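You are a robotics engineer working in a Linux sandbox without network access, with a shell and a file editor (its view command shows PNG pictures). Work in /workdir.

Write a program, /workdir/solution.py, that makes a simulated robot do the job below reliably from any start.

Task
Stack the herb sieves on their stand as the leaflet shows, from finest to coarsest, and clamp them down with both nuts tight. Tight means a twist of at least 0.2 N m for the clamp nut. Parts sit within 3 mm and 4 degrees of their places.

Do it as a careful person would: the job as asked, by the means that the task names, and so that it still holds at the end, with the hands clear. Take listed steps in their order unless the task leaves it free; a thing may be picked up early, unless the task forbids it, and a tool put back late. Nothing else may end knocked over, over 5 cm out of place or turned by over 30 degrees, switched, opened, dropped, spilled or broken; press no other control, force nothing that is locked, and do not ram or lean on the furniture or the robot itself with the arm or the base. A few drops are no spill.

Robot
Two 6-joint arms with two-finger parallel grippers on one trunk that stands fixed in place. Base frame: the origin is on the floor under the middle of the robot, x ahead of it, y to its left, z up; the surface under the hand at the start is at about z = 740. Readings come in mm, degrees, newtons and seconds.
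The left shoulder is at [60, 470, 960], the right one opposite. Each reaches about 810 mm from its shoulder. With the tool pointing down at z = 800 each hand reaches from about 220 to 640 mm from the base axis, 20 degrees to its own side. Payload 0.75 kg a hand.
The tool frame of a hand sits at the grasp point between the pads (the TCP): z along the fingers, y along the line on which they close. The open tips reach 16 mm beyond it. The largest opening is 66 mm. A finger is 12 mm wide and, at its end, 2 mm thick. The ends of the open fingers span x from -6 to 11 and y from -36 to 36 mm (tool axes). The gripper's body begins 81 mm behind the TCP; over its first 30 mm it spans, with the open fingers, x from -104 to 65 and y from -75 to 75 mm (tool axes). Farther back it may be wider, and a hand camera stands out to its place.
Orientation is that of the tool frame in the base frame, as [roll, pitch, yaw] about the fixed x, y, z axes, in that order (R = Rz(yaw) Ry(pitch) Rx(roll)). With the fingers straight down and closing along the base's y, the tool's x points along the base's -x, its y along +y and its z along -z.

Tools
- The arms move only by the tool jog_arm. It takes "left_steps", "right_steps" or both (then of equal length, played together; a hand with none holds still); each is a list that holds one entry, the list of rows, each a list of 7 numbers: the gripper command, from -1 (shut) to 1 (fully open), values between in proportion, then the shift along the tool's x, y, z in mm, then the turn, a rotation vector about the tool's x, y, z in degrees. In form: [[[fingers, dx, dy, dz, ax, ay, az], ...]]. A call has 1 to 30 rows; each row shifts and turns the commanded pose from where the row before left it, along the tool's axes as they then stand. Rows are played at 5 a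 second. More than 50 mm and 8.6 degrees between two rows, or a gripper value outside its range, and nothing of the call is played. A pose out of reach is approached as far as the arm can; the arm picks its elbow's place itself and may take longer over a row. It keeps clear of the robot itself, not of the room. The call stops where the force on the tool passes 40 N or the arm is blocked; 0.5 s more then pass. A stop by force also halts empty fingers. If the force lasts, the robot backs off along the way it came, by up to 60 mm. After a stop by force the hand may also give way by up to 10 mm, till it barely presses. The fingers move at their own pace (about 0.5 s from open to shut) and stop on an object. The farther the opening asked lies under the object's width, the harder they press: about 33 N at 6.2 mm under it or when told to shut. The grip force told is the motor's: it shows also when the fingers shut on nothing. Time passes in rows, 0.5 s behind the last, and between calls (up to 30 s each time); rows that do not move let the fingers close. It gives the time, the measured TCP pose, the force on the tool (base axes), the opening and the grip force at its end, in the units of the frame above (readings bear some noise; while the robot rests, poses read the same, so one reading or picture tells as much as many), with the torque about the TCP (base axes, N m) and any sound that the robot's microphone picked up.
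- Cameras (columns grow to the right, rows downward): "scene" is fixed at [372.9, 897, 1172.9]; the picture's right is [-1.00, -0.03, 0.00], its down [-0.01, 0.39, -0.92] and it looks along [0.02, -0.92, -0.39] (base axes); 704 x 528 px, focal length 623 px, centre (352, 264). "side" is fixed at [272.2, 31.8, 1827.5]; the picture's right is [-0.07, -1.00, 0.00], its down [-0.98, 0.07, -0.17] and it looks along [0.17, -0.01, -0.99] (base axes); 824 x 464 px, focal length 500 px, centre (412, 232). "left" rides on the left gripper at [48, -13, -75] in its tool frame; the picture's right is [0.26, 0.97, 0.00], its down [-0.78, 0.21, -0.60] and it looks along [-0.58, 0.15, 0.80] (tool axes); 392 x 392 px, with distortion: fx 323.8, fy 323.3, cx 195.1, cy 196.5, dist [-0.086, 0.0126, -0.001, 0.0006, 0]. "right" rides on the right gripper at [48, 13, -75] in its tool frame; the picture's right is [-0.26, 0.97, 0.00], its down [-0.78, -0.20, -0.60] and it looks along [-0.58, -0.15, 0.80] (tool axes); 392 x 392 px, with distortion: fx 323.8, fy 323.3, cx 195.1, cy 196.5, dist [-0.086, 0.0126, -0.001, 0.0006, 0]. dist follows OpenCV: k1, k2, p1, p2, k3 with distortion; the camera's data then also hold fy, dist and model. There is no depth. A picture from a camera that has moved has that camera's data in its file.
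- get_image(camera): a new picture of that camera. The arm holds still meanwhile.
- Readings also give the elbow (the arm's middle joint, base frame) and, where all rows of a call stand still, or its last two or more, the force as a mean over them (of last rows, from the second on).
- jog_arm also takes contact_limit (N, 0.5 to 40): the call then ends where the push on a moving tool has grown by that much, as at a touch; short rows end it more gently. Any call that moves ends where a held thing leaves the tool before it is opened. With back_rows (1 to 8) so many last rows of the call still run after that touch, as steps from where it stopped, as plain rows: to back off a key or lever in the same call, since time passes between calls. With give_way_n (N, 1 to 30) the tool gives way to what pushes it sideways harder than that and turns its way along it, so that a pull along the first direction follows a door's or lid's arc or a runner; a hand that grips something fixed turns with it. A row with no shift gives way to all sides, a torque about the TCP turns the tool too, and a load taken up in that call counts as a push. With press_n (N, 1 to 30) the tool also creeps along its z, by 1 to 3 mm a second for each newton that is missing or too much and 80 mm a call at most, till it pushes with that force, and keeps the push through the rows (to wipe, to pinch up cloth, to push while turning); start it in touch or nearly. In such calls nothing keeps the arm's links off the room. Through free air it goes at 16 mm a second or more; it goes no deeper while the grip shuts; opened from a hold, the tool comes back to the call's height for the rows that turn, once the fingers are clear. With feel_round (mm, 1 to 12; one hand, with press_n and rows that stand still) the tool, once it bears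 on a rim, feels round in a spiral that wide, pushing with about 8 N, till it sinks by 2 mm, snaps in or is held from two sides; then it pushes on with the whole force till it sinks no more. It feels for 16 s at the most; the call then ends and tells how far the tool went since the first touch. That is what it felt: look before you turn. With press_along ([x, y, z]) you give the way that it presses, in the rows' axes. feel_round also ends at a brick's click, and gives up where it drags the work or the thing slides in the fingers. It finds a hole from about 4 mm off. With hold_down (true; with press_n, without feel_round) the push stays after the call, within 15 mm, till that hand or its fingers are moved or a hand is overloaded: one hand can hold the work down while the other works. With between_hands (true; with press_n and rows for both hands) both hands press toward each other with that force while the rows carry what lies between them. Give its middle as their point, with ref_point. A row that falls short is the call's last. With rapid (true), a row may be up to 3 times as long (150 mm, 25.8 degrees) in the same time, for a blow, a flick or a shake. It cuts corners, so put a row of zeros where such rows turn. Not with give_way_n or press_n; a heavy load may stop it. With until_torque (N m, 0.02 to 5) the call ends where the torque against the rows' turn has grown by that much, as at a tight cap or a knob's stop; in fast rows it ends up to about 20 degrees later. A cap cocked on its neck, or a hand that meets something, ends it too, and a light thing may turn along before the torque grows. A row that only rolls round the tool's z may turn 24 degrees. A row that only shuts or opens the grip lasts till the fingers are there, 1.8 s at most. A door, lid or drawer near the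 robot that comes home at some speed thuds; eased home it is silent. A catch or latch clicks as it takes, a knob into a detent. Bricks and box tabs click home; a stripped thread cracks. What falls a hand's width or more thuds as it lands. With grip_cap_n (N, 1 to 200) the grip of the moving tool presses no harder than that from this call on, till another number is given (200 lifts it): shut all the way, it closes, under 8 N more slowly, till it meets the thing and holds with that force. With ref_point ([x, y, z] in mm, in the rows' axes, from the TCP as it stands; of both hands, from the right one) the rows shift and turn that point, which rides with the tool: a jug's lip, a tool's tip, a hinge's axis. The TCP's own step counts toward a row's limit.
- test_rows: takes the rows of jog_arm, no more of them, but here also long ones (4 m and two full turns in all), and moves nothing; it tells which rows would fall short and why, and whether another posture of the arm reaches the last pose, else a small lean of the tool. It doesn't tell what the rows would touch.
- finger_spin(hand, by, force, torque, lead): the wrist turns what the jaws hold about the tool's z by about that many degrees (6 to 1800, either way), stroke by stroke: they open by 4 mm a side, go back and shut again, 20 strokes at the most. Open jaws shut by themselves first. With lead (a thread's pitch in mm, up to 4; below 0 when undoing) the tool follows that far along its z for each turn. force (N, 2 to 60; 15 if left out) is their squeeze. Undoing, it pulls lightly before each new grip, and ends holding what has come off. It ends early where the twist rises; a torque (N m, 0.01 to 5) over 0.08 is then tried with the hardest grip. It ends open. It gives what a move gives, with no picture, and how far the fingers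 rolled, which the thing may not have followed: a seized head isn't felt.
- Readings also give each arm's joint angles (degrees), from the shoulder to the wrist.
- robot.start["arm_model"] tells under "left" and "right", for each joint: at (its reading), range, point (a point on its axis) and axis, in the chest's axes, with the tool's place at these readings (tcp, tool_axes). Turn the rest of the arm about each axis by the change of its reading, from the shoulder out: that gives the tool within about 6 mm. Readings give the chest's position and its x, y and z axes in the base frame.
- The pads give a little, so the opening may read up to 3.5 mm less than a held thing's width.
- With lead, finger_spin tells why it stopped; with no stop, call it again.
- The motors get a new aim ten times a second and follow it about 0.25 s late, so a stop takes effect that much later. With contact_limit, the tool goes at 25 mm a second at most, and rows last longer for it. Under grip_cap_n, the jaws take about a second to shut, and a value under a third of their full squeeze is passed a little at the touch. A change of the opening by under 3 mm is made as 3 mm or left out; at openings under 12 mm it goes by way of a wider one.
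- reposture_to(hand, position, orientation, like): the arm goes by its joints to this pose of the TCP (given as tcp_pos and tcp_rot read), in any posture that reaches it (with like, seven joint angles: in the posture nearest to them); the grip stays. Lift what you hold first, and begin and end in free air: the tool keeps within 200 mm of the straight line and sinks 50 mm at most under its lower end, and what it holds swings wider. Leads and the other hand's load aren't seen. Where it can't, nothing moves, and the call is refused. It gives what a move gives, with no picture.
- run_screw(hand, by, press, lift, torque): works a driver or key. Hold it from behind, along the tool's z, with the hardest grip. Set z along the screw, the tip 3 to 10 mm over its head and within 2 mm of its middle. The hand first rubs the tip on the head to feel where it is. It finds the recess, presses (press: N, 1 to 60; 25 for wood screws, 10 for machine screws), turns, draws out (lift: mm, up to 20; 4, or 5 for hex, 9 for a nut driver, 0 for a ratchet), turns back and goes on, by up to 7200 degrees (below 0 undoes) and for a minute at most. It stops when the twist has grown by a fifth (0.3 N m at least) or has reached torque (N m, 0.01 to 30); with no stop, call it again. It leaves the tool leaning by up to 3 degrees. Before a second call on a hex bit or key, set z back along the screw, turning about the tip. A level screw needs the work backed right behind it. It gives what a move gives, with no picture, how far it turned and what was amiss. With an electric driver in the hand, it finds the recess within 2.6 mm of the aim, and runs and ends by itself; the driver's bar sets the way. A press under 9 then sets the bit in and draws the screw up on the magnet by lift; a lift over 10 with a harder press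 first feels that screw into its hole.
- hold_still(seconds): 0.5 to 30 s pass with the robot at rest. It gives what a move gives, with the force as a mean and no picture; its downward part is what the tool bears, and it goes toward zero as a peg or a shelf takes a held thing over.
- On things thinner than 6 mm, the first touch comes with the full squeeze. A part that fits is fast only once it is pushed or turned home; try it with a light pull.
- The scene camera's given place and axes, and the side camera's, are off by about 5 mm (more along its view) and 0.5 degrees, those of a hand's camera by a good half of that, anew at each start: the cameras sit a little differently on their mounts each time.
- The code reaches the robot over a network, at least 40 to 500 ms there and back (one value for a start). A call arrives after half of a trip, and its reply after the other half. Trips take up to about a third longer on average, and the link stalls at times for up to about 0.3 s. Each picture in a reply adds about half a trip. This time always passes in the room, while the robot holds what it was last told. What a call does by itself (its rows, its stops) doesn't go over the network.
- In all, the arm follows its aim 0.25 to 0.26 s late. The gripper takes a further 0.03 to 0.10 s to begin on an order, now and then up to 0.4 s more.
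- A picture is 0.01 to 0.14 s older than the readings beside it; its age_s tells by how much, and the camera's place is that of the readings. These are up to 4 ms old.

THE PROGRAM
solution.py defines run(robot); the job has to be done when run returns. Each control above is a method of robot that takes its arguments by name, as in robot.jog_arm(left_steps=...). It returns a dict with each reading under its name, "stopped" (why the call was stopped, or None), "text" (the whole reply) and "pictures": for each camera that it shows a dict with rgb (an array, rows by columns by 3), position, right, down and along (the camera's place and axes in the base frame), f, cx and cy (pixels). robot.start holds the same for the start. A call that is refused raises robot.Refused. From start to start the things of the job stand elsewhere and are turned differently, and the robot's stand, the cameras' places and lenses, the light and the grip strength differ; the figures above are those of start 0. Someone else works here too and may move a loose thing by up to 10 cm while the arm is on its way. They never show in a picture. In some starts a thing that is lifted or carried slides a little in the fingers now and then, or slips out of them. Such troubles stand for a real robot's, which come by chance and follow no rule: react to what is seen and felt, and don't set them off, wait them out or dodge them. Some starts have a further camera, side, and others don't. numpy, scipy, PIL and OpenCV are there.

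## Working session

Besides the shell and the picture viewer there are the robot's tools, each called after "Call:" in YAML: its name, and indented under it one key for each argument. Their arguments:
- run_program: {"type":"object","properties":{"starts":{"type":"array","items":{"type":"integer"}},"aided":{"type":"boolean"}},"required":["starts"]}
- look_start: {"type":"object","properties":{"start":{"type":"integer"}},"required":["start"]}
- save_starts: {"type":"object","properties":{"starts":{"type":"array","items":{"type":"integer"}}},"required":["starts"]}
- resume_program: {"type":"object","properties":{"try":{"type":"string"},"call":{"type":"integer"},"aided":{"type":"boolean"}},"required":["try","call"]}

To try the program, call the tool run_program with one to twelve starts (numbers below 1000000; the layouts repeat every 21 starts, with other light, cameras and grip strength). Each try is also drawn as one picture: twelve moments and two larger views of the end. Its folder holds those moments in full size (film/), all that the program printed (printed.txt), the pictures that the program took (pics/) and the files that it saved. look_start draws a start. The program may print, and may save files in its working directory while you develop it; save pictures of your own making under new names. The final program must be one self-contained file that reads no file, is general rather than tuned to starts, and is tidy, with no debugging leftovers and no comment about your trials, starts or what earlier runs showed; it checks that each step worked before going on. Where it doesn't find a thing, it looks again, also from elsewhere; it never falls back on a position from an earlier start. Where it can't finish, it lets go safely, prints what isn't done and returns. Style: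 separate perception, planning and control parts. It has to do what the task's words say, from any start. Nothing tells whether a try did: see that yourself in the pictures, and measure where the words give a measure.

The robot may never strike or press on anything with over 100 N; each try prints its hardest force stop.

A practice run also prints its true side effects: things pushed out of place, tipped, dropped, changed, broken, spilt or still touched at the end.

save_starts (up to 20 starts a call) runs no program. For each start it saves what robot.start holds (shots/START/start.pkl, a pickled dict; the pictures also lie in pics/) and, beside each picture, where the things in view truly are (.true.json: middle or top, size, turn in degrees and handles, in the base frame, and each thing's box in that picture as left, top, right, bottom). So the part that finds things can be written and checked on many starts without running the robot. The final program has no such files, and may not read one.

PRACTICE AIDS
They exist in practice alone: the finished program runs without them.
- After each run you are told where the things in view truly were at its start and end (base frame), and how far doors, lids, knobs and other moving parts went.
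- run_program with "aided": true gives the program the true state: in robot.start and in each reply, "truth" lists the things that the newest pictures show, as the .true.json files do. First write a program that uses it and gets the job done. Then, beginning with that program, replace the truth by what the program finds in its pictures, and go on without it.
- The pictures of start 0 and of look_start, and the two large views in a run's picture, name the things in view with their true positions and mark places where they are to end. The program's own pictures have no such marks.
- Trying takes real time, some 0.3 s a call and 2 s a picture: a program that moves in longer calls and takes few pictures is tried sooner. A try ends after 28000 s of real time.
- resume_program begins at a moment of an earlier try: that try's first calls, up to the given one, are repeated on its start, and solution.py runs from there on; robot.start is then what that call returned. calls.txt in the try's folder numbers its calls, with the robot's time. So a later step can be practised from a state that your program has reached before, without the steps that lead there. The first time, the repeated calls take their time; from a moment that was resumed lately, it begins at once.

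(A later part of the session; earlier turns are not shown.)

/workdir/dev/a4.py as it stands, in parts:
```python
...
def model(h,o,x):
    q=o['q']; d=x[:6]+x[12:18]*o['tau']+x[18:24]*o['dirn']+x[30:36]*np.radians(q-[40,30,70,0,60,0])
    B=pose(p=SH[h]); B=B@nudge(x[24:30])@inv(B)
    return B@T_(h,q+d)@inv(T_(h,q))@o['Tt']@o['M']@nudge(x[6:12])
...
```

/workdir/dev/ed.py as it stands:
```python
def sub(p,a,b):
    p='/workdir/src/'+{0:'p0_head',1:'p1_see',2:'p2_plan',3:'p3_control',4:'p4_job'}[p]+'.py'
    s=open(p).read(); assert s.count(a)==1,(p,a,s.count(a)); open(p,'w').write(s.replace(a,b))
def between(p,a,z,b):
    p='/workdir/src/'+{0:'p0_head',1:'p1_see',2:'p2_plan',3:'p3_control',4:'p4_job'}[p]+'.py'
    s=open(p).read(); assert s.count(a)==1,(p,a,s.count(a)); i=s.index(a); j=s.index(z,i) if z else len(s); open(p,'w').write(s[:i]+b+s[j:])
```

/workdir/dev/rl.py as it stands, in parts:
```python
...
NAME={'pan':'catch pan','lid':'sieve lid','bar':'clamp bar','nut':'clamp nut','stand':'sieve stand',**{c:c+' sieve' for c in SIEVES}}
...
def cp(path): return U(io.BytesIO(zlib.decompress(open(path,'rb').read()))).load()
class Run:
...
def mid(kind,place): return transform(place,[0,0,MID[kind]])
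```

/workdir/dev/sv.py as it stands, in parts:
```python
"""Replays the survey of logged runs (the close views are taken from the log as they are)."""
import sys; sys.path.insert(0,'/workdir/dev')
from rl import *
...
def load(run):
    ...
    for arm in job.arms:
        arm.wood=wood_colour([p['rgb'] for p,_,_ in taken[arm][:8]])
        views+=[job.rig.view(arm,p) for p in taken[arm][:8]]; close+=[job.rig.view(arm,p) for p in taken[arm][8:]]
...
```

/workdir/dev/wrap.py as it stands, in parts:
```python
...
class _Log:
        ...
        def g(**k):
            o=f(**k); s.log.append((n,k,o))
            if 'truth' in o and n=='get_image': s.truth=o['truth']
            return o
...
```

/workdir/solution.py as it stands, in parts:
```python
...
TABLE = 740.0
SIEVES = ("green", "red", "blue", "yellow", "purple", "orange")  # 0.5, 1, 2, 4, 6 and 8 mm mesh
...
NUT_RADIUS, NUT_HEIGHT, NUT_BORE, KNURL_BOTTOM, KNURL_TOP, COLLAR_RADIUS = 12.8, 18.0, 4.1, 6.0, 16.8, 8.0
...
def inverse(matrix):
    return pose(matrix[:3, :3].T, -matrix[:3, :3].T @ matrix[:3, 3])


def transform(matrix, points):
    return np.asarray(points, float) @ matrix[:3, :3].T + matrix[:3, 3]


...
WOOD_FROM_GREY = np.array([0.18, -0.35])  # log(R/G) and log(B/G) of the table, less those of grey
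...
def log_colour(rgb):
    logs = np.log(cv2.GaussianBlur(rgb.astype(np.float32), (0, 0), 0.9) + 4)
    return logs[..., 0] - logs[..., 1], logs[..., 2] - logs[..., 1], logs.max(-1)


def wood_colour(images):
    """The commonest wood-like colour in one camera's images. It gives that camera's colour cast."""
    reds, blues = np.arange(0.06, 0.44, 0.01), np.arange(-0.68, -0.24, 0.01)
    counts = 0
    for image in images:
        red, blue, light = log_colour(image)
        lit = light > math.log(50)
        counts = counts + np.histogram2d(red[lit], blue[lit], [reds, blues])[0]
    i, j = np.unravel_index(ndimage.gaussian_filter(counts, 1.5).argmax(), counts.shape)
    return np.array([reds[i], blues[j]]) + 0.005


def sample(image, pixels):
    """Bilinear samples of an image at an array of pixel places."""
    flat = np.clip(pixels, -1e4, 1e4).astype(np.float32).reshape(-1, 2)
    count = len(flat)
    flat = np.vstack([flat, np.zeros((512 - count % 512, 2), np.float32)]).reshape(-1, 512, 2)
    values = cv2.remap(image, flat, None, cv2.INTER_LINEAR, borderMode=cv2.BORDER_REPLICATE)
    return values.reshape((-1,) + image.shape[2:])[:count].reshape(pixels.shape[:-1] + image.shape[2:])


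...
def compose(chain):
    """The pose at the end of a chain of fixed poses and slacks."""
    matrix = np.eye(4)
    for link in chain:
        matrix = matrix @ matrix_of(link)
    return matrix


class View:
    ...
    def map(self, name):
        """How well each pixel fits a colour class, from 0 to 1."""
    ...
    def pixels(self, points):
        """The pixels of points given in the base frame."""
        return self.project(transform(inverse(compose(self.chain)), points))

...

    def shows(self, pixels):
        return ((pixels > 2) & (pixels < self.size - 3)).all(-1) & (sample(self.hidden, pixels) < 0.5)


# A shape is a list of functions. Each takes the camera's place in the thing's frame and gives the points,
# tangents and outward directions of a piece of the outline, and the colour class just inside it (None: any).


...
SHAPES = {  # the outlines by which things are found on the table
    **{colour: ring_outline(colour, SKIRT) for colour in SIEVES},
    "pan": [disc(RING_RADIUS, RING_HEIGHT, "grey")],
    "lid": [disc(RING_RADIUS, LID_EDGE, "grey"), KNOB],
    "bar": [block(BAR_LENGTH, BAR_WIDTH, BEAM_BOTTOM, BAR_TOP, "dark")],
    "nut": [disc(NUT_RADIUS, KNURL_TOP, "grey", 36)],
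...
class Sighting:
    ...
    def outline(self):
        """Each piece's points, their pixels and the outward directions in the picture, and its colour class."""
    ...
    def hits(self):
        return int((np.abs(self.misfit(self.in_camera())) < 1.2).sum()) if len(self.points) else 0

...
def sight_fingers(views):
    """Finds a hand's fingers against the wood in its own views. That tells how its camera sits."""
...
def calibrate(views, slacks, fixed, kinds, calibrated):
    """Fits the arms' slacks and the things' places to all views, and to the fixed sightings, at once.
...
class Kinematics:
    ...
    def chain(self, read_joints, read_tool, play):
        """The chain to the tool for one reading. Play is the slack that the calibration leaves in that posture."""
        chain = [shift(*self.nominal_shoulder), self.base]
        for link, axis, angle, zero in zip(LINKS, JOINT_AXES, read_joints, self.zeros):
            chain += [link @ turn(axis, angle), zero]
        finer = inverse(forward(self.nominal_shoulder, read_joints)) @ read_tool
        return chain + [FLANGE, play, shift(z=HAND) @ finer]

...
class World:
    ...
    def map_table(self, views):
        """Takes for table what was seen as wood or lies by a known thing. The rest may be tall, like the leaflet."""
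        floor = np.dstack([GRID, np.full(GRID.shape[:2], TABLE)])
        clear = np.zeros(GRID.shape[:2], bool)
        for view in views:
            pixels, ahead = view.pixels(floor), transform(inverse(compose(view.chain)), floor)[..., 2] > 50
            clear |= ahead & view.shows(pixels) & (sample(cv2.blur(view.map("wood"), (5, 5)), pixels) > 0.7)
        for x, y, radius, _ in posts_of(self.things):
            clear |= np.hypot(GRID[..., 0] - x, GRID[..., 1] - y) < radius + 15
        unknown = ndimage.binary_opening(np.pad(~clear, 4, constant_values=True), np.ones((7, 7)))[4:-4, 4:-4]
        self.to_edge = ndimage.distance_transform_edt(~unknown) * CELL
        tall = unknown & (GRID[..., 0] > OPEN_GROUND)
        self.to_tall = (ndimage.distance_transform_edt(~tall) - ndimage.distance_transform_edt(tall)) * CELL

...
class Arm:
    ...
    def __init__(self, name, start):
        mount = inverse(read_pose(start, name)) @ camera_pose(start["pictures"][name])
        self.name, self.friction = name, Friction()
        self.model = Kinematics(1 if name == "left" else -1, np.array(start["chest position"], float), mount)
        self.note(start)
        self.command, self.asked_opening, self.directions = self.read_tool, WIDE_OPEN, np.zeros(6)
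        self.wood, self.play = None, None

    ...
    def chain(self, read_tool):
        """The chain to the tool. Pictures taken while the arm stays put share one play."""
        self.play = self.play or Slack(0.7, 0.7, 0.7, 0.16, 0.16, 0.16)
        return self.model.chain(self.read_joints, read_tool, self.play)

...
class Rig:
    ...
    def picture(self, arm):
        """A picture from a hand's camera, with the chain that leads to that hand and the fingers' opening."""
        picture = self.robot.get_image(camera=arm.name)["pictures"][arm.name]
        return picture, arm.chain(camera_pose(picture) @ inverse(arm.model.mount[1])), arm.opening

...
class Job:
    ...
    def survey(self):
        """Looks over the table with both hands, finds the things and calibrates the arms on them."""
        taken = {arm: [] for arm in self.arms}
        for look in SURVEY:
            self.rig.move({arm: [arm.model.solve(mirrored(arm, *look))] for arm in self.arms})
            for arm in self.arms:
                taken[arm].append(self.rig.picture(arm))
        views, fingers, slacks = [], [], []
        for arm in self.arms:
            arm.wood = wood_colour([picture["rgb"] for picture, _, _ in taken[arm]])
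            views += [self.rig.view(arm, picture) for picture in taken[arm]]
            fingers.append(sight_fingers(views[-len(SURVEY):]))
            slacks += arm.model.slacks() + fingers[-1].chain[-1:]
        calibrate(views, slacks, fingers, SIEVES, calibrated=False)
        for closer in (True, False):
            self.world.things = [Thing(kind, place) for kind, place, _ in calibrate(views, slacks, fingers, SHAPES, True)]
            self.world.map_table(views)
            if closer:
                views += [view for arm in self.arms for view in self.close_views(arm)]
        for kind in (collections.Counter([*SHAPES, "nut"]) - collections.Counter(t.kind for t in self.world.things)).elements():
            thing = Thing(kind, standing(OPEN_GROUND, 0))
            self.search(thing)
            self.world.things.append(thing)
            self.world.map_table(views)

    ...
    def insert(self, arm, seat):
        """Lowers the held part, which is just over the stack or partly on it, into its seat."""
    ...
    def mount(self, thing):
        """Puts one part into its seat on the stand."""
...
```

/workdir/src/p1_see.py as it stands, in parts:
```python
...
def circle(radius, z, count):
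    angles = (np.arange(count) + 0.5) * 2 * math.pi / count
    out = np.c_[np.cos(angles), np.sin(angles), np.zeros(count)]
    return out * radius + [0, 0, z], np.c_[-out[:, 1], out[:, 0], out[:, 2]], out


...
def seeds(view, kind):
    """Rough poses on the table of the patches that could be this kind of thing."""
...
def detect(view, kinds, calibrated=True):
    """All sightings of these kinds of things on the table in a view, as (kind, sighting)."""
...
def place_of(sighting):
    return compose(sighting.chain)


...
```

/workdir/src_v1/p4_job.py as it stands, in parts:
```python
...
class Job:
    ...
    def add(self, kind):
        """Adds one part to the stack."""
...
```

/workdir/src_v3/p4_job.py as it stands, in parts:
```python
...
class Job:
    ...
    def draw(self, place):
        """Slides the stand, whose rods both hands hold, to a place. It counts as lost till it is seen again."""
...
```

View /tmp/v.png

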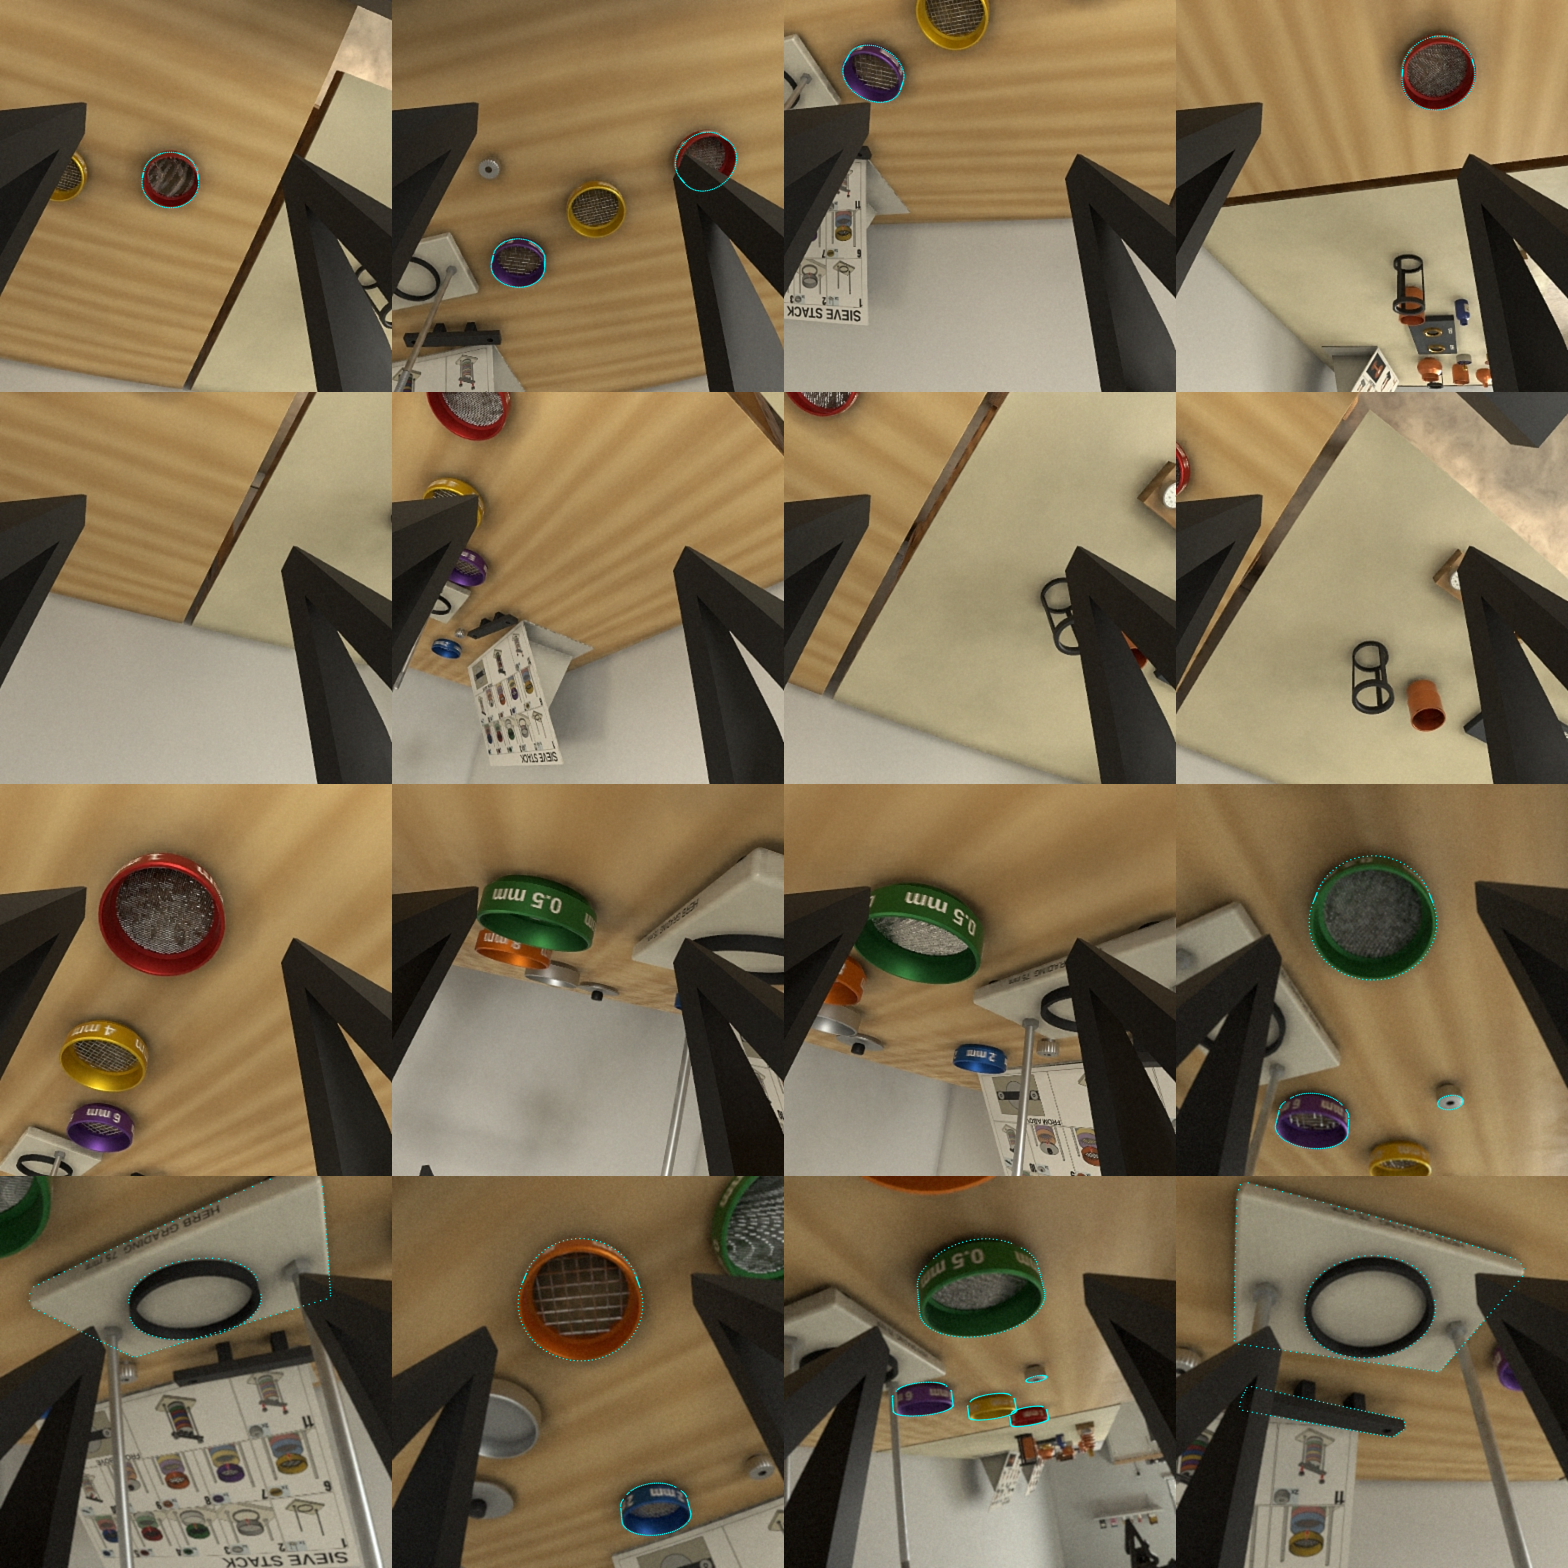

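```bash
cd /workdir; cat dev/ed.py; cp -r src src_v4; cat > /tmp/e.py <<'E'
import sys; sys.path.insert(0,'/workdir/dev')
from ed import *
between('p1','def wood_colour(images):','def sample(image','''def wood_colour(views):
    """The commonest colour of the table right in front of the robot. It gives the colour cast of these views' camera."""
    floor = np.array(list(itertools.product(range(280, 560, 4), range(-260, 261, 4), [TABLE])))
    reds, blues = np.arange(0.06, 0.44, 0.01), np.arange(-0.68, -0.24, 0.01)
    counts = 0
    for view in views:
        red, blue, light = sample(np.dstack(log_colour(view.rgb)), view.pixels(floor)[view.sees(floor)]).T
        lit = light > math.log(50)
        counts = counts + np.histogram2d(red[lit], blue[lit], [reds, blues])[0]
    i, j = np.unravel_index(ndimage.gaussian_filter(counts, 1.5).argmax(), counts.shape)
    return np.array([reds[i], blues[j]]) + 0.005


''')
sub('p1','''    def shows(self, pixels):
        return ((pixels > 2) & (pixels < self.size - 3)).all(-1) & (sample(self.hidden, pixels) < 0.5)
''','''    def shows(self, pixels):
        return ((pixels > 2) & (pixels < self.size - 3)).all(-1) & (sample(self.hidden, pixels) < 0.5)

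    def sees(self, points):
        """Which of these points, given in the base frame, are in view."""
        return (transform(inverse(compose(self.chain)), points)[..., 2] > 50) & self.shows(self.pixels(points))
''')
sub('p2','''            pixels, ahead = view.pixels(floor), transform(inverse(compose(view.chain)), floor)[..., 2] > 50
            clear |= ahead & view.shows(pixels) & (sample(cv2.blur(view.map("wood"), (5, 5)), pixels) > 0.7)
''','''            clear |= view.sees(floor) & (sample(cv2.blur(view.map("wood"), (5, 5)), view.pixels(floor)) > 0.7)
''')
sub('p3','self.wood, self.play = None, None','self.wood, self.play = WOOD_FROM_GREY, None')
sub('p4','arm.wood = wood_colour([picture["rgb"] for picture, _, _ in taken[arm]])','arm.wood = wood_colour([self.rig.view(arm, picture) for picture in taken[arm]])')
E
python3 /tmp/e.py; sed -i "s/arm.wood=wood_colour(\[p\['rgb'\] for p,_,_ in taken\[arm\]\[:8\]\])/arm.wood=wood_colour([job.rig.view(arm,p) for p in taken[arm][:8]])/" dev/sv.py
cat > /tmp/w.py <<'E'
import sys; sys.path.insert(0,'/workdir/dev')
from sv import *
seen=set()
for d in sorted(glob.glob('/workdir/runs/*'),reverse=True):
    run=os.path.basename(d); n=run.split('start')[1]
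    cps=sorted(glob.glob(d+'/cp*.bin'))
    if n in seen or not cps or not 30<int(cps[0][-8:-4])<60 or 'RESUME=' in open(d+'/solution.py').read(): continue
    seen.add(n); job,taken,truth=load(run); old=cp(cps[0]); s=run
    for a,b in zip(job.arms,old.arms):
        a.wood=wood_colour([job.rig.view(a,p) for p in taken[a][:8]]); f=sight_fingers([job.rig.view(a,p) for p in taken[a][:8]])
        s+=f' | {b.wood} {a.wood} {f.hits()}/{f.expected} {a.model.mount[0].value[:3].round(1)}'
    print(s)
E
OMP_NUM_THREADS=1 python3 /tmp/w.py
```

```text
def sub(p,a,b):
    p='/workdir/src/'+{0:'p0_head',1:'p1_see',2:'p2_plan',3:'p3_control',4:'p4_job'}[p]+'.py'
    s=open(p).read(); assert s.count(a)==1,(p,a,s.count(a)); open(p,'w').write(s.replace(a,b))
def between(p,a,z,b):
    p='/workdir/src/'+{0:'p0_head',1:'p1_see',2:'p2_plan',3:'p3_control',4:'p4_job'}[p]+'.py'
    s=open(p).read(); assert s.count(a)==1,(p,a,s.count(a)); i=s.index(a); j=s.index(z,i) if z else len(s); open(p,'w').write(s[:i]+b+s[j:])Traceback (most recent call last):
  File "/tmp/e.py", line 3, in <module>
    between('p1','def wood_colour(images):','def sample(image','''def wood_colour(views):
    ~~~~~~~^^^^^^^^^^^^^^^^^^^^^^^^^^^^^^^^^^^^^^^^^^^^^^^^^^^^^^^^^^^^^^^^^^^^^^^^^^^^^^
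        """The commonest colour of the table right in front of the robot. It gives the colour cast of these views' camera."""
        ^^^^^^^^^^^^^^^^^^^^^^^^^^^^^^^^^^^^^^^^^^^^^^^^^^^^^^^^^^^^^^^^^^^^^^^^^^^^^^^^^^^^^^^^^^^^^^^^^^^^^^^^^^^^^^^^^^^^^
    ...<10 lines>...
    
    
    ''')
    ^^^^
  File "/workdir/dev/ed.py", line 5, in between
    p='/workdir/src/'+{0:'p0_head',1:'p1_see',2:'p2_plan',3:'p3_control',4:'p4_job'}[p]+'.py'
                      ~~~~~~~~~~~~~~~~~~~~~~~~~~~~~~~~~~~~~~~~~~~~~~~~~~~~~~~~~~~~~~^^^
KeyError: 'p1'
Traceback (most recent call last):
  File "/tmp/w.py", line 10, in <module>
    a.wood=wood_colour([job.rig.view(a,p) for p in taken[a][:8]]); f=sight_fingers([job.rig.view(a,p) for p in taken[a][:8]])
                        ~~~~~~~~~~~~^^^^^
  File "/workdir/src/p3_control.py", line 252, in view
    return View(picture, arm.wood, hand, arm.model.mount, opening)
  File "/workdir/src/p1_see.py", line 68, in __init__
    self.red, self.blue = red - wood[0] + WOOD_FROM_GREY[0], blue - wood[1] + WOOD_FROM_GREY[1]
                                ~~~~^^^
TypeError: 'NoneType' object is not subscriptable
```

```bash
cd /workdir; sed -i -E "s/\('p([0-4])',/(\1,/" /tmp/e.py; python3 /tmp/e.py; OMP_NUM_THREADS=1 python3 /tmp/w.py
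```

```text
035_start41 | [ 0.15 -0.35] [ 0.15 -0.35] 69/69 [-1.6 -0.5 -1. ] | [ 0.18 -0.36] [ 0.19 -0.36] 66/69 [-1.5  1.8 -0.1]
035_start40 | [ 0.2  -0.38] [ 0.2  -0.38] 68/68 [1.4 2.  1.9] | [ 0.2 -0.4] [ 0.2  -0.39] 70/71 [ 0.3  1.1 -2.3]
035_start26 | [ 0.07 -0.24] [ 0.2  -0.43] 70/70 [ 0.8  2.  -1.1] | [ 0.2  -0.43] [ 0.21 -0.43] 70/70 [-0.1 -1.1 -2.5]
035_start24 | [ 0.19 -0.34] [ 0.2  -0.34] 69/70 [2.9 1.6 0.1] | [ 0.2  -0.34] [ 0.19 -0.32] 69/69 [-4.3 -0.6 -1.9]
035_start21 | [ 0.17 -0.39] [ 0.17 -0.38] 72/72 [ 1.5 -0.2 -4.2] | [ 0.2  -0.42] [ 0.19 -0.4 ] 73/74 [ 3.6  4.9 -4.4]
034_start39 | [ 0.19 -0.44] [ 0.19 -0.44] 69/69 [ 0.1  1.8 -1.6] | [ 0.25 -0.47] [ 0.24 -0.46] 67/67 [-1.4  1.   2.3]
034_start38 | [ 0.18 -0.4 ] [ 0.19 -0.4 ] 67/67 [0.1 2.7 1.3] | [ 0.21 -0.4 ] [ 0.2  -0.39] 70/70 [ 0.4 -1.6 -1.9]
034_start37 | [ 0.19 -0.38] [ 0.19 -0.39] 69/69 [-0.4 -0.4 -1. ] | [ 0.21 -0.4 ] [ 0.2  -0.38] 68/68 [ 0.7 -0.5  1.7]
034_start36 | [ 0.15 -0.35] [ 0.14 -0.35] 64/65 [-3.2 -1.1  3.4] | [ 0.2  -0.38] [ 0.2  -0.37] 68/73 [ 3.1 -0.7 -3.9]
034_start35 | [ 0.19 -0.39] [ 0.2  -0.41] 69/69 [-0.2 -0.1  0.1] | [ 0.18 -0.4 ] [ 0.17 -0.39] 69/69 [ 1.3 -1.1 -0.8]
033_start34 | [ 0.19 -0.39] [ 0.2  -0.39] 67/67 [-0.5  2.8  0.4] | [ 0.18 -0.37] [ 0.18 -0.37] 69/73 [ 4.1  1.7 -4.2]
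033_start33 | [ 0.23 -0.42] [ 0.24 -0.42] 68/68 [-2.7  0.1  0.1] | [ 0.2 -0.4] [ 0.19 -0.38] 65/70 [ 0.2 -0.7 -2.3]
033_start32 | [ 0.16 -0.37] [ 0.17 -0.37] 70/70 [ 0.3 -1.6 -1.8] | [ 0.2  -0.41] [ 0.19 -0.4 ] 57/63 [-4.3 -3.9  1.1]
033_start31 | [ 0.18 -0.38] [ 0.18 -0.38] 70/70 [ 0.6  2.6 -3.2] | [ 0.17 -0.4 ] [ 0.18 -0.4 ] 70/70 [-1.6 -1.2 -2.4]
033_start30 | [ 0.25 -0.39] [ 0.25 -0.39] 70/70 [ 1.3 -0.7 -0.9] | [ 0.24 -0.39] [ 0.24 -0.38] 58/65 [-2.1 -0.   4.7]
032_start28 | [ 0.13 -0.3 ] [ 0.12 -0.3 ] 73/73 [ 2.3 -2.7 -5.4] | [ 0.19 -0.35] [ 0.19 -0.34] 63/67 [-4.  -1.2  1.1]
032_start22 | [ 0.2  -0.39] [ 0.2 -0.4] 70/70 [-0.7 -0.1 -1.6] | [ 0.16 -0.34] [ 0.16 -0.33] 63/64 [-1.6 -1.5  4.7]
031_start8 | [ 0.16 -0.37] [ 0.16 -0.37] 70/73 [ 3.8  2.2 -3.8] | [ 0.21 -0.4 ] [ 0.21 -0.4 ] 70/70 [ 1.7 -1.6 -0.1]
031_start7 | [ 0.17 -0.38] [ 0.18 -0.39] 73/73 [ 5.6  2.  -2.9] | [ 0.19 -0.41] [ 0.19 -0.4 ] 63/68 [-0.5 -0.7  0.9]
031_start6 | [ 0.25 -0.45] [ 0.25 -0.46] 68/69 [2.8 0.1 0.3] | [ 0.25 -0.43] [ 0.25 -0.42] 62/62 [-4.4 -2.8  3.6]
031_start1 | [ 0.27 -0.42] [ 0.27 -0.43] 70/70 [ 1.  -1.2 -0.1] | [ 0.18 -0.37] [ 0.17 -0.36] 69/69 [-1.1  0.2  0.1]
030_start4 | [ 0.24 -0.47] [ 0.24 -0.47] 68/69 [-0.2  1.   0.2] | [ 0.23 -0.45] [ 0.23 -0.45] 63/63 [-2.3 -2.9  3.7]
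030_start2 | [ 0.17 -0.41] [ 0.18 -0.41] 70/70 [-0.8 -3.  -1. ] | [ 0.2  -0.43] [ 0.19 -0.42] 66/69 [ 0.1  0.3 -0.1]
029_start5 | [ 0.18 -0.42] [ 0.18 -0.42] 66/68 [-2.6  1.4 -0.3] | [ 0.19 -0.43] [ 0.2  -0.43] 68/68 [-0.   1.4  2. ]
029_start3 | [ 0.19 -0.35] [ 0.19 -0.35] 69/69 [ 1.1 -0.9  1.4] | [ 0.21 -0.36] [ 0.2  -0.35] 71/71 [ 2.1 -0.  -2.6]
029_start10 | [ 0.15 -0.35] [ 0.15 -0.35] 67/68 [-0.6  3.8 -1. ] | [ 0.19 -0.39] [ 0.19 -0.38] 67/68 [-1.1 -1.   1.5]
024_start19 | [ 0.15 -0.39] [ 0.15 -0.39] 74/74 [ 4.7 -1.5 -5.5] | [ 0.15 -0.37] [ 0.15 -0.36] 57/60 [-3.2 -3.8  5.5]
024_start18 | [ 0.26 -0.4 ] [ 0.25 -0.39] 65/65 [-3.7  2.1  2.2] | [ 0.18 -0.38] [ 0.17 -0.36] 71/71 [ 2.1  0.4 -2.2]
024_start17 | [ 0.2  -0.39] [ 0.21 -0.39] 71/71 [ 1.7 -0.  -2.8] | [ 0.21 -0.37] [ 0.2  -0.36] 66/69 [0.8 4.  0.5]
024_start16 | [ 0.16 -0.35] [ 0.17 -0.36] 69/69 [ 0.8 -0.4 -0.1] | [ 0.21 -0.39] [ 0.21 -0.38] 72/72 [ 2.9 -1.8 -2.8]
024_start0 | [ 0.21 -0.45] [ 0.22 -0.45] 70/70 [ 2.2  3.6 -2. ] | [ 0.24 -0.48] [ 0.23 -0.47] 71/71 [-0.5 -1.2 -4.7]
015_start9 | [ 0.17 -0.36] [ 0.17 -0.36] 72/72 [ 4.6 -3.5 -2. ] | [ 0.19 -0.37] [ 0.19 -0.36] 59/65 [-5.   1.2  3.6]
015_start15 | [ 0.16 -0.33] [ 0.19 -0.35] 63/63 [-2.4  1.3  4.1] | [ 0.19 -0.38] [ 0.19 -0.37] 66/71 [-0.4  0.6 -2.7]
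015_start14 | [ 0.14 -0.32] [ 0.15 -0.33] 71/71 [ 0.2 -0.9 -2.5] | [ 0.23 -0.38] [ 0.23 -0.37] 75/75 [ 2.7 -1.  -7.7]
015_start13 | [ 0.22 -0.43] [ 0.22 -0.43] 72/72 [ 3.6 -1.2 -2.6] | [ 0.22 -0.44] [ 0.21 -0.43] 66/71 [ 1.6  1.2 -2.7]
```

```bash
cd /workdir; OMP_NUM_THREADS=1 python3 dev/sv.py 035_start26 | tail -14 | cut -c1-170; grep -E "#|nut" runs/035_start24/report.txt | grep -v -E "# +(in|cp)" | cut -c1-170 | tail -32; python3 - <<'E'
import pickle
log=pickle.load(open('/workdir/runs/035_start24/log.pkl','rb')); last=None
for i,(n,k,o) in enumerate(log):
    T={}
    for t in o.get('truth',[]):
        if t['name']=='clamp nut':
            c=tuple(t['centre']); last=last or set()
            if c not in last: print(i,n,c,t.get('tilt')); last.add(c)
E
```

```text
   green [-2.79 -5.6   0.  ] R9:101/118 R8:87/104 R22:85/118 L17:86/96 R19:82/118 L18:84/85
   red [ 3.87 -5.96  0.  ] L0:103/118 L16:101/118 L3:96/118 R22:88/118 L5:56/63 L1:57/72
   blue [-6.83 -6.51  0.  ] L18:101/118 R21:95/118 R12:89/118 R11:83/118 R8:82/118 R13:63/65 R14:47/64
   yellow [ 1.78 -6.1   0.  ] L1:106/118 L16:85/118 R22:77/118 L2:67/68
   purple [-0.47 -6.98  0.  ] L16:105/118 L1:100/118 R9:94/118 L2:95/115 R19:84/118 R22:84/118 R10:80/118
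   orange [-4.35 -4.08  0.  ] R8:104/118 R21:96/118 R9:92/118 R11:62/89 R15:51/67
   pan [-6.54 -4.74  0.  ] R15:53/53 R14:49/49
   lid [-7.56 -4.5   0.5 ] R14:96/96 R15:96/96 R11:79/84 L18:63/85
   bar [-3.21 -7.36  0.5 ] R13:79/92 L5:66/92 R10:66/92 L1:57/76 R23:60/71 R9:46/74 R8:39/66 R11:42/46
   nut [-4.79 -7.03  0.  ] R10:36/36 R11:36/36 R12:36/36 R13:36/36 R8:33/36
   nut [-0.08 -5.36  0.  ] L1:36/36 R19:35/36 R22:33/36
   stand [-3.   -6.04  0.  ] R23:180/188 R20:166/183 R9:162/181 R10:117/124 R8:103/116
   left [ 4.61 -2.07  0.43] [-0.53  0.33 -0.27 -0.01  0.08 -2.29] [ 0.93  2.13 -0.7  -0.04  0.02  0.08]
   right [-4.67  2.06  0.  ] [ 0.72  0.02  0.4  -4.39 -0.25 -0.8 ] [-0.19 -1.04 -2.18  0.29 -0.26  0.02]
47 # carry bar left 0 [400. 200.]
64 # carry pan right 0 [ 416.8 -178.5]
81 # carry nut left 10 [278.4 -51.4]
84  confirm nut 131/140 all 131/140 | err [-3.4  1.2  0.7] at [372.0, 287.0, 749.0] tilt 0
93  hand nut 90/96 all 90/96 | err [-0.4  0.3  1.3] at [282.0, -49.0, 797.0] tilt 1
98 # haul [375.   0.] [(90, 50), (90, 50)]
112 #   draw [ 1.9 -1.   0.   0.   0.   3.3] [7.6, 7.6]
117 # pan right 0 -1
152 # green left 0 1
196 # red left 0 1
245 # blue right 0 -1
284 # yellow left 0 1
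335 # purple left 10 1
368 # orange right 10 -1
401 # lid right 20 0
472 # bar left 10 0
525 # nut left 0 0
528  confirm nut 13/140 all 13/140 | err [322.8 370.4   0. ] at [284.0, -51.0, 749.0] tilt 0
531 #   ! the nut has moved
531 #   ! no hand can bring the nut to its place
531 #   ! no hand can bring the nut to its place
531 #   ! no hand can bring the nut to its place
531 #   ! no hand can bring the nut to its place
531 #   ! no hand can bring the nut to its place
531 # haul [518.1  30.9] [(90, 50), (90, 50)]
545 #   draw [ 7.5 -2.1  0.   0.   0.   2.2] [7.6, 7.6]
0 start (372.0, 287.0, 749.0) 0
0 start (284.0, -270.0, 749.0) 0
89 jog_arm (373.0, 288.0, 749.0) 0
90 jog_arm (371.0, 288.0, 800.0) 1
91 jog_arm (382.0, 113.0, 840.0) 6
92 jog_arm (282.0, -49.0, 797.0) 1
94 jog_arm (284.0, -50.0, 757.0) 0
95 jog_arm (284.0, -51.0, 749.0) 0
```

```bash
cd /workdir; OMP_NUM_THREADS=1 python3 dev/sv.py 035_start24 | grep -E "nut" | cut -c1-170; cat > /tmp/w2.py <<'E'
import sys; sys.path.insert(0,'/workdir/dev')
from sv import *
r=Run(sys.argv[1]); ims=[]
for i in range(1,int(sorted(glob.glob(r.dir+'/cp*.bin'))[0][-8:-4])+1):
    if r.log[i][0]=='get_image':
        v=r.view(i); S=[s for _,s in detect(v,['nut'])]; im=draw(v,S)
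        for P in eval(sys.argv[2]):
            if v.sees(np.array([P],float))[0] or 1:
                u=v.pixels(np.array(P,float))
                if (u>0).all() and (u<392).all():
                    cv2.circle(im,tuple(int(x) for x in u*2),40,(0,0,255),1); print(i,v.arm.name,P,u.round(),[(place_of(s)[:2,3].round(),s.hits()) for s in S],len(list(seeds(v,'nut'))))
                    a=np.clip((u*2).astype(int)-130,0,784-260); ims.append(im[a[1]:a[1]+260,a[0]:a[0]+260])
ims+=[0*ims[0]]*(-len(ims)%6)
cv2.imwrite('/tmp/v.png',np.vstack([np.hstack(ims[i:i+6]) for i in range(0,len(ims),6)]))
E
OMP_NUM_THREADS=1 python3 /tmp/w2.py 035_start24 "[(606,319,755),(284,-270,755)]"
```

```text
   nut [-1.63  2.95  0.  ] L0:36/36 L1:36/36 L3:31/36 L7:34/36
   nut [237.27  35.11   0.  ] L0:27/36 L3:17/36 L4:23/36
   nut [-1.7   1.98  0.  ] L0:36/36 L1:32/36 L3:26/36 L7:34/36 L16:32/36 L19:29/36
   nut [234.74  33.38   0.  ] L0:25/36 L3:11/36 L4:22/36
2 left (606, 319, 755) [178. 283.] [(array([370., 289.]), 36), (array([606., 319.]), 24)] 3
3 right (284, -270, 755) [178.  57.] [(array([ 282., -269.]), 36), (array([ 848., -154.]), 31)] 6
5 left (606, 319, 755) [354. 248.] [(array([371., 288.]), 36), (array([583., 191.]), 25)] 4
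6 right (606, 319, 755) [380. 333.] [(array([ 281., -269.]), 23)] 6
6 right (284, -270, 755) [77. 11.] [(array([ 281., -269.]), 23)] 6
8 left (606, 319, 755) [342.  90.] [(array([893., -95.]), 30), (array([968., -11.]), 32)] 3
11 left (606, 319, 755) [126. 128.] [(array([369., 290.]), 36), (array([597., 329.]), 22)] 6
14 left (606, 319, 755) [160. 111.] [(array([606., 323.]), 22)] 6
17 left (606, 319, 755) [246.  66.] [] 2
18 right (606, 319, 755) [305. 245.] [(array([ 558., -144.]), 23)] 4
20 left (606, 319, 755) [ 36. 160.] [] 1
28 left (606, 319, 755) [331. 178.] [] 2
36 left (606, 319, 755) [386. 142.] [] 2
39 right (606, 319, 755) [287. 351.] [] 4
44 right (606, 319, 755) [159. 206.] [] 5
```

View /tmp/v.png

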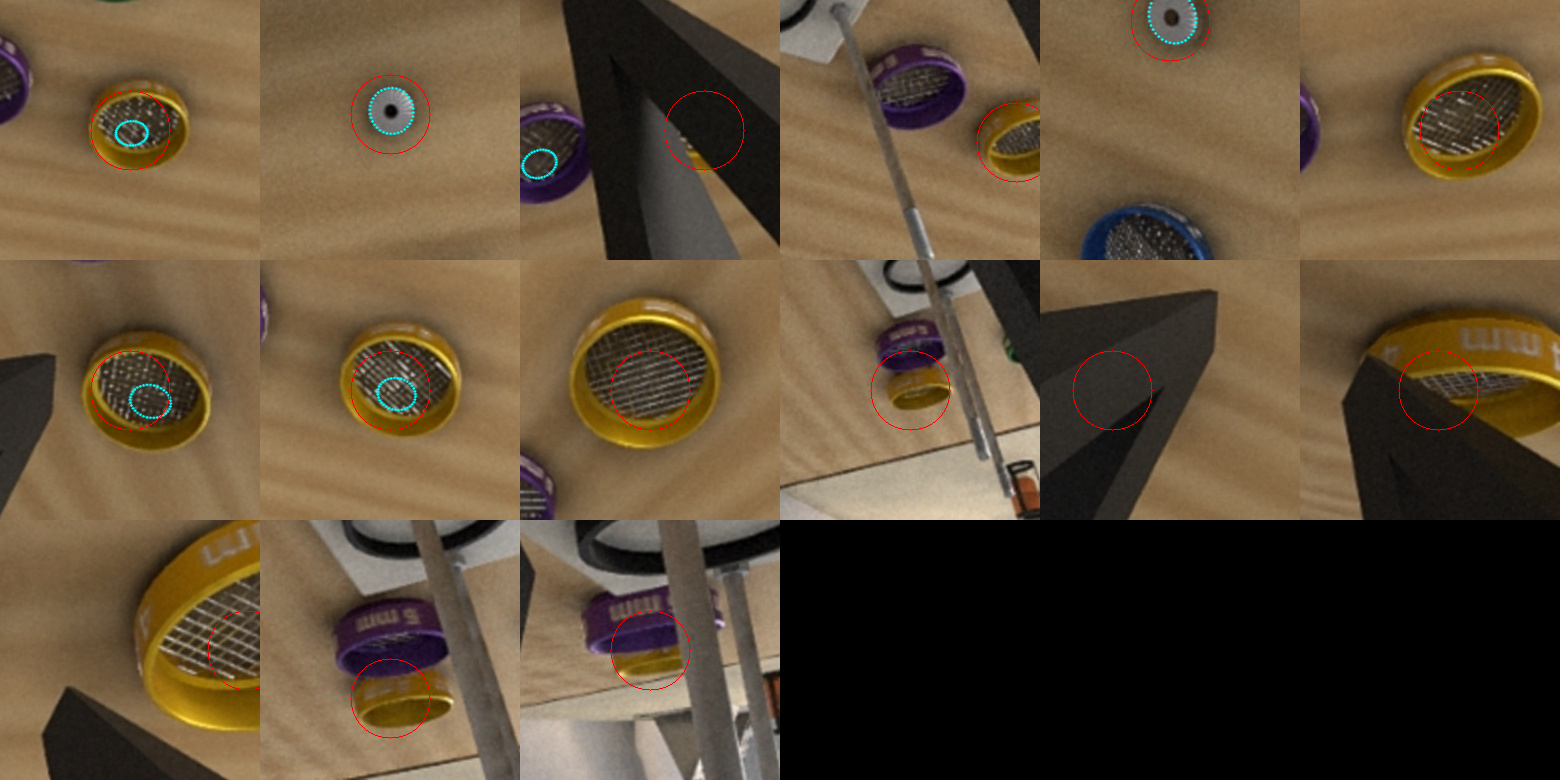

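```bash
cd /workdir; cat > dev/fd.py <<'E'
"""True and false detections over the logged surveys."""
import sys; sys.path.insert(0,'/workdir/dev')
from sv import *
def runs():
    seen=set()
    for d in sorted(glob.glob('/workdir/runs/*'),reverse=True):
        run=os.path.basename(d); n=run.split('start')[1]; cps=sorted(glob.glob(d+'/cp*.bin'))
        if n in seen or not cps or not 30<int(cps[0][-8:-4])<60 or 'RESUME=' in open(d+'/solution.py').read(): continue
        seen.add(n); yield run
def survey(run):
    job,taken,truth=load(run); views,fingers,slacks,close=[],[],[],[]
    for arm in job.arms:
        arm.wood=wood_colour([job.rig.view(arm,p) for p in taken[arm][:8]])
        views+=[job.rig.view(arm,p) for p in taken[arm][:8]]; close+=[job.rig.view(arm,p) for p in taken[arm][8:]]
        fingers.append(sight_fingers(views[-8:])); slacks+=arm.model.slacks()+fingers[-1].chain[-1:]
    calibrate(views,slacks,fingers,SIEVES,False); calibrate(views,slacks,fingers,SHAPES,True)
    return job,views+close,truth,slacks,fingers
def one(run):
    job,views,truth,slacks,fingers=survey(run); out=[]
    if not truth: return out
    calibrate(views,slacks,fingers,SIEVES,True)
    for i,v in enumerate(views):
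        for kind,s in detect(v,SHAPES):
            p=place_of(s); e=min([np.linalg.norm(mid(kind,p)-t['centre']) for t in truth if t['name']==NAME[kind]]+[999])
            _,px,nr,_=list(s.outline())[0]; o=px+nr*max(3.0,0.08*np.ptp(px,axis=0).max())
            f=dict(run=run,view=i,kind=kind,e=e,x=p[0,3],y=p[1,3],hits=s.hits(),exp=s.expected,size=np.ptp(px,axis=0).max(),wood=sample(v.map('wood'),o)[v.shows(o)].sum()/len(px),w=s.weights.sum()/s.expected)
            if kind=='nut':
                u=v.pixels(transform(p,circle(8.5,NUT_HEIGHT,24)[0])); f['grey']=sample(v.map('grey'),u).mean(); f['std']=sample(v.light,u).std()
                f['hole']=float(sample(v.light,u).mean()-sample(v.light,v.pixels(transform(p,[[0,0,NUT_HEIGHT]])))[0])
                c=v.pixels(transform(p,(0,0,12))); r=f['size']*1.2
                f['im']=cv2.resize(cv2.getRectSubPix(v.rgb,(int(2*r),int(2*r)),tuple(map(float,c))),(80,80))[...,::-1]
            out.append(f)
    return out
if __name__=='__main__':
    import multiprocessing as mp
    with mp.Pool(2) as P: R=sum(P.map(one,list(runs())),[])
    pickle.dump(R,open('/tmp/fd.pkl','wb'))
E
time OMP_NUM_THREADS=1 python3 dev/fd.py; cat > /tmp/f.py <<'E'
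import pickle,numpy as np,cv2
np.set_printoptions(precision=2,suppress=True,linewidth=200)
R=pickle.load(open('/tmp/fd.pkl','rb'))
for k in dict.fromkeys(f['kind'] for f in R):
    T=[f for f in R if f['kind']==k and f['e']<30]; F=[f for f in R if f['kind']==k and f['e']>=30]
    print(k,len(T),len(F),'near false',sum(f['x']<730 and abs(f['y'])<720 for f in F),'x',max(f['x'] for f in T).round(),min(f['x'] for f in T).round(),'y',max(abs(f['y']) for f in T).round())
    if k!='nut': print('    ',[(f['run'][4:],int(f['x']),int(f['y']),f['hits'],f['exp']) for f in F if f['x']<730 and abs(f['y'])<720][:8])
T=[f for f in R if f['kind']=='nut' and f['e']<30]; F=[f for f in R if f['kind']=='nut' and f['e']>=30]
for q in ('hits','size','wood','w','grey','std','hole'):
    print(q,np.percentile([f[q] for f in T],[0,2,5,20,50,95,100]),np.percentile([f[q] for f in F],[0,5,50,80,95,98,100]))
E
python3 /tmp/f.py
```

```text
green 187 0 near false 0 x 747.0 274.0 y 352.0
     []
red 177 0 near false 0 x 619.0 266.0 y 530.0
     []
yellow 227 0 near false 0 x 745.0 336.0 y 485.0
     []
purple 344 2 near false 2 x 705.0 345.0 y 221.0
     [('start0', 639, 150, 81, 118), ('start0', 639, 151, 70, 94)]
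nut 378 302 near false 117 x 670.0 281.0 y 500.0
blue 261 0 near false 0 x 674.0 274.0 y 425.0
     []
bar 113 44 near false 34 x 673.0 283.0 y 374.0
     [('start24', 680, -591, 45, 52), ('start21', 477, -143, 38, 49), ('start21', 386, 33, 38, 50), ('start21', 699, -333, 36, 55), ('start21', 627, -394, 38, 51), ('start21', 480, -431, 35, 54), ('start21', 674, -110, 32, 50), ('start37', 154, 531, 29, 49)]
stand 314 0 near false 0 x 615.0 513.0 y 178.0
     []
orange 175 3 near false 3 x 572.0 278.0 y 524.0
     [('start39', 465, -116, 77, 77), ('start39', 465, -119, 45, 61), ('start39', 467, -118, 37, 60)]
lid 173 1 near false 1 x 671.0 371.0 y 584.0
     [('start31', 603, -97, 57, 96)]
pan 123 32 near false 30 x 671.0 267.0 y 465.0
     [('start26', 482, -560, 51, 57), ('start26', 454, -502, 40, 50), ('start24', 539, -365, 42, 72), ('start21', 383, -37, 43, 72), ('start39', 585, -224, 32, 43), ('start36', 556, -210, 42, 72), ('start36', 557, -245, 51, 51), ('start35', 538, -53, 22, 40)]
hits [15. 19. 22. 30. 36. 36. 36.] [14.   17.05 25.   29.   31.   32.   36.  ]
size [11.12 12.04 15.04 17.13 20.58 44.64 67.56] [10.44 10.82 13.04 18.65 24.46 35.48 41.02]
wood [0.25 0.49 0.55 0.8  0.99 1.   1.  ] [0.2  0.24 0.49 0.66 0.75 0.78 0.81]
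w [0.31 0.55 0.64 0.81 0.93 0.98 0.99] [0.23 0.31 0.67 0.8  0.84 0.86 0.92]
grey [0.51 0.81 0.95 1.   1.   1.   1.  ] [0.14 0.31 0.67 0.8  0.91 1.   1.  ]
std [0.01 0.01 0.01 0.02 0.05 0.11 0.63] [0.01 0.04 0.08 0.11 0.24 0.31 0.47]
hole [0.01 0.08 0.17 0.75 1.01 1.46 2.44] [-0.4  -0.1   0.04  0.09  0.15  0.22  1.44]
real	8m45.894s
user	15m4.105s
sys	0m8.155s
```

```bash
cd /workdir; cat > /tmp/f.py <<'E'
import pickle,numpy as np,cv2
np.set_printoptions(precision=2,suppress=True,linewidth=200)
R=pickle.load(open('/tmp/fd.pkl','rb'))
def groups(S):
    out=[]
    while S:
        near=[[b for b in S if np.hypot(a['x']-b['x'],a['y']-b['y'])<20] for a in S]; g=max(near,key=lambda g:sum(f['hits'] for f in g)); out.append(g); S=[f for f in S if not any(f is h for h in g)]
    return out
ok=lambda f:f['kind']!='nut' or (f['grey']>0.8 and f['hole']>0.06+f['std'])
for run in dict.fromkeys(f['run'] for f in R):
    s=''
    for k in dict.fromkeys(f['kind'] for f in R):
        G=groups([f for f in R if f['run']==run and f['kind']==k and ok(f)]); t=[sum(f['hits'] for f in g) for g in G if g[0]['e']<30]; fl=[(sum(f['hits'] for f in g),int(g[0]['x']),int(g[0]['y'])) for g in G if g[0]['e']>=30]
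        t=(t+[0,0])[k=='nut']
        if t<60 or fl and fl[0][0]>0.4*t: s+=f' {k} {t} vs {fl[:1]}'
    if s: print(run,s)
N=[f for f in R if f['kind']=='nut']
A=[f['im'] for f in N if f['e']<30 and not ok(f)]; B=[f['im'] for f in N if f['e']>=30 and ok(f)]
print(len(A),len(B),[(int(f['x']),int(f['y']),round(float(f['hole']),2)) for f in N if f['e']>=30 and ok(f)])
rows=[]
for L in (A,B):
    L=L+[0*L[0]]*(-len(L)%14); rows+=[np.hstack(L[i:i+14]) for i in range(0,len(L),14)]+[np.full((8,1120,3),255,np.uint8)]
cv2.imwrite('/tmp/v.png',np.vstack(rows))
E
python3 /tmp/f.py
```

```text
035_start26  pan 102 vs [(51, 482, -560)]
035_start24  nut 59 vs [] pan 60 vs [(42, 539, -365)]
034_start39  orange 271 vs [(159, 465, -116)]
033_start32  bar 62 vs [(46, 404, -505)] pan 46 vs [(26, 772, -18)]
029_start5  pan 101 vs [(51, 481, -559)]
029_start3  pan 57 vs []
19 1 [(433, -148, 1.44)]
```

View /tmp/v.png

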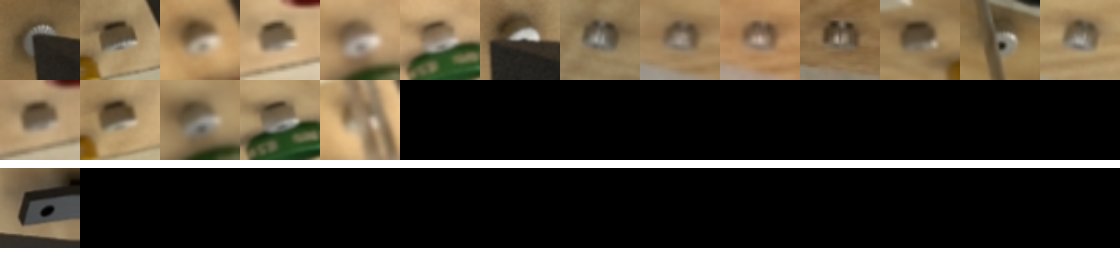

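```bash
cd /workdir; cat > /tmp/m.py <<'E'
import pickle,glob,numpy as np,os
seen=set()
for d in sorted(glob.glob('/workdir/runs/*'),reverse=True):
    if not os.path.exists(d+'/log.pkl') or int(os.path.basename(d)[:3])<14: continue
    log=pickle.load(open(d+'/log.pkl','rb')); last={}; hands=None
    for i,(n,k,o) in enumerate(log):
        if 'left_tcp_pos' in o: hands=np.array([o['left_tcp_pos'],o['right_tcp_pos']]); tm=o['time']
        for name,L in last.items():
            if hands is not None: L['near']=min(L['near'],np.linalg.norm(hands-L['c'],axis=1).min())
        for t in o.get('truth',[]):
            name=t['name']; c=np.array(t['centre'])
            if name=='clamp nut':
                same=[q for q in last if q.startswith(name)]
                b=min(same,key=lambda q:np.linalg.norm(last[q]['c']-c)) if same else None
                name=b if b and (len(same)==2 or np.linalg.norm(last[b]['c']-c)<120) else name+str(len(same))
            L=last.get(name)
            if L and 20<np.linalg.norm(c-L['c'])<115 and c[2]<850 and abs(c[2]-L['c'][2])<2 and L['near']>58 and (c[2]<760 or 'stand' in name):
                print(os.path.basename(d),name,L['i'],i,round(tm),L['c'][:2],c[:2],'hand',int(L['near']))
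            last[name]=dict(c=c,i=i,near=np.linalg.norm(hands-c,axis=1).min())
E
python3 /tmp/m.py 2>&1 | grep -v "stand" | head -40
```

```text
035_start40 clamp bar 48 49 105 [316. -60.] [357.   4.] hand 66
034_start39 orange sieve 30 31 63 [399. -61.] [ 472. -120.] hand 125
033_start34 yellow sieve 86 87 219 [591. 345.] [506. 362.] hand 155
033_start33 orange sieve 38 39 76 [395.  78.] [402. 144.] hand 62
032_start22 catch pan 101 102 205 [ 348. -248.] [ 276. -219.] hand 74
030_start4 clamp bar 37 38 66 [377. -43.] [382. -98.] hand 133
029_start10 blue sieve 179 180 297 [ 574. -215.] [ 503. -216.] hand 83
029_start1 clamp nut0 441 442 618 [514. 354.] [437. 358.] hand 59
024_start0 purple sieve 26 27 46 [579. 124.] [634. 149.] hand 109
016_start9 clamp nut1 1 2 583 [332. -66.] [372.  -9.] hand 68
015_start14 yellow sieve 126 127 227 [555. 164.] [592. 123.] hand 151
015_start10 yellow sieve 28 29 54 [522. 318.] [471. 296.] hand 123
014_start5 yellow sieve 115 116 251 [479. 121.] [531. 104.] hand 136
```

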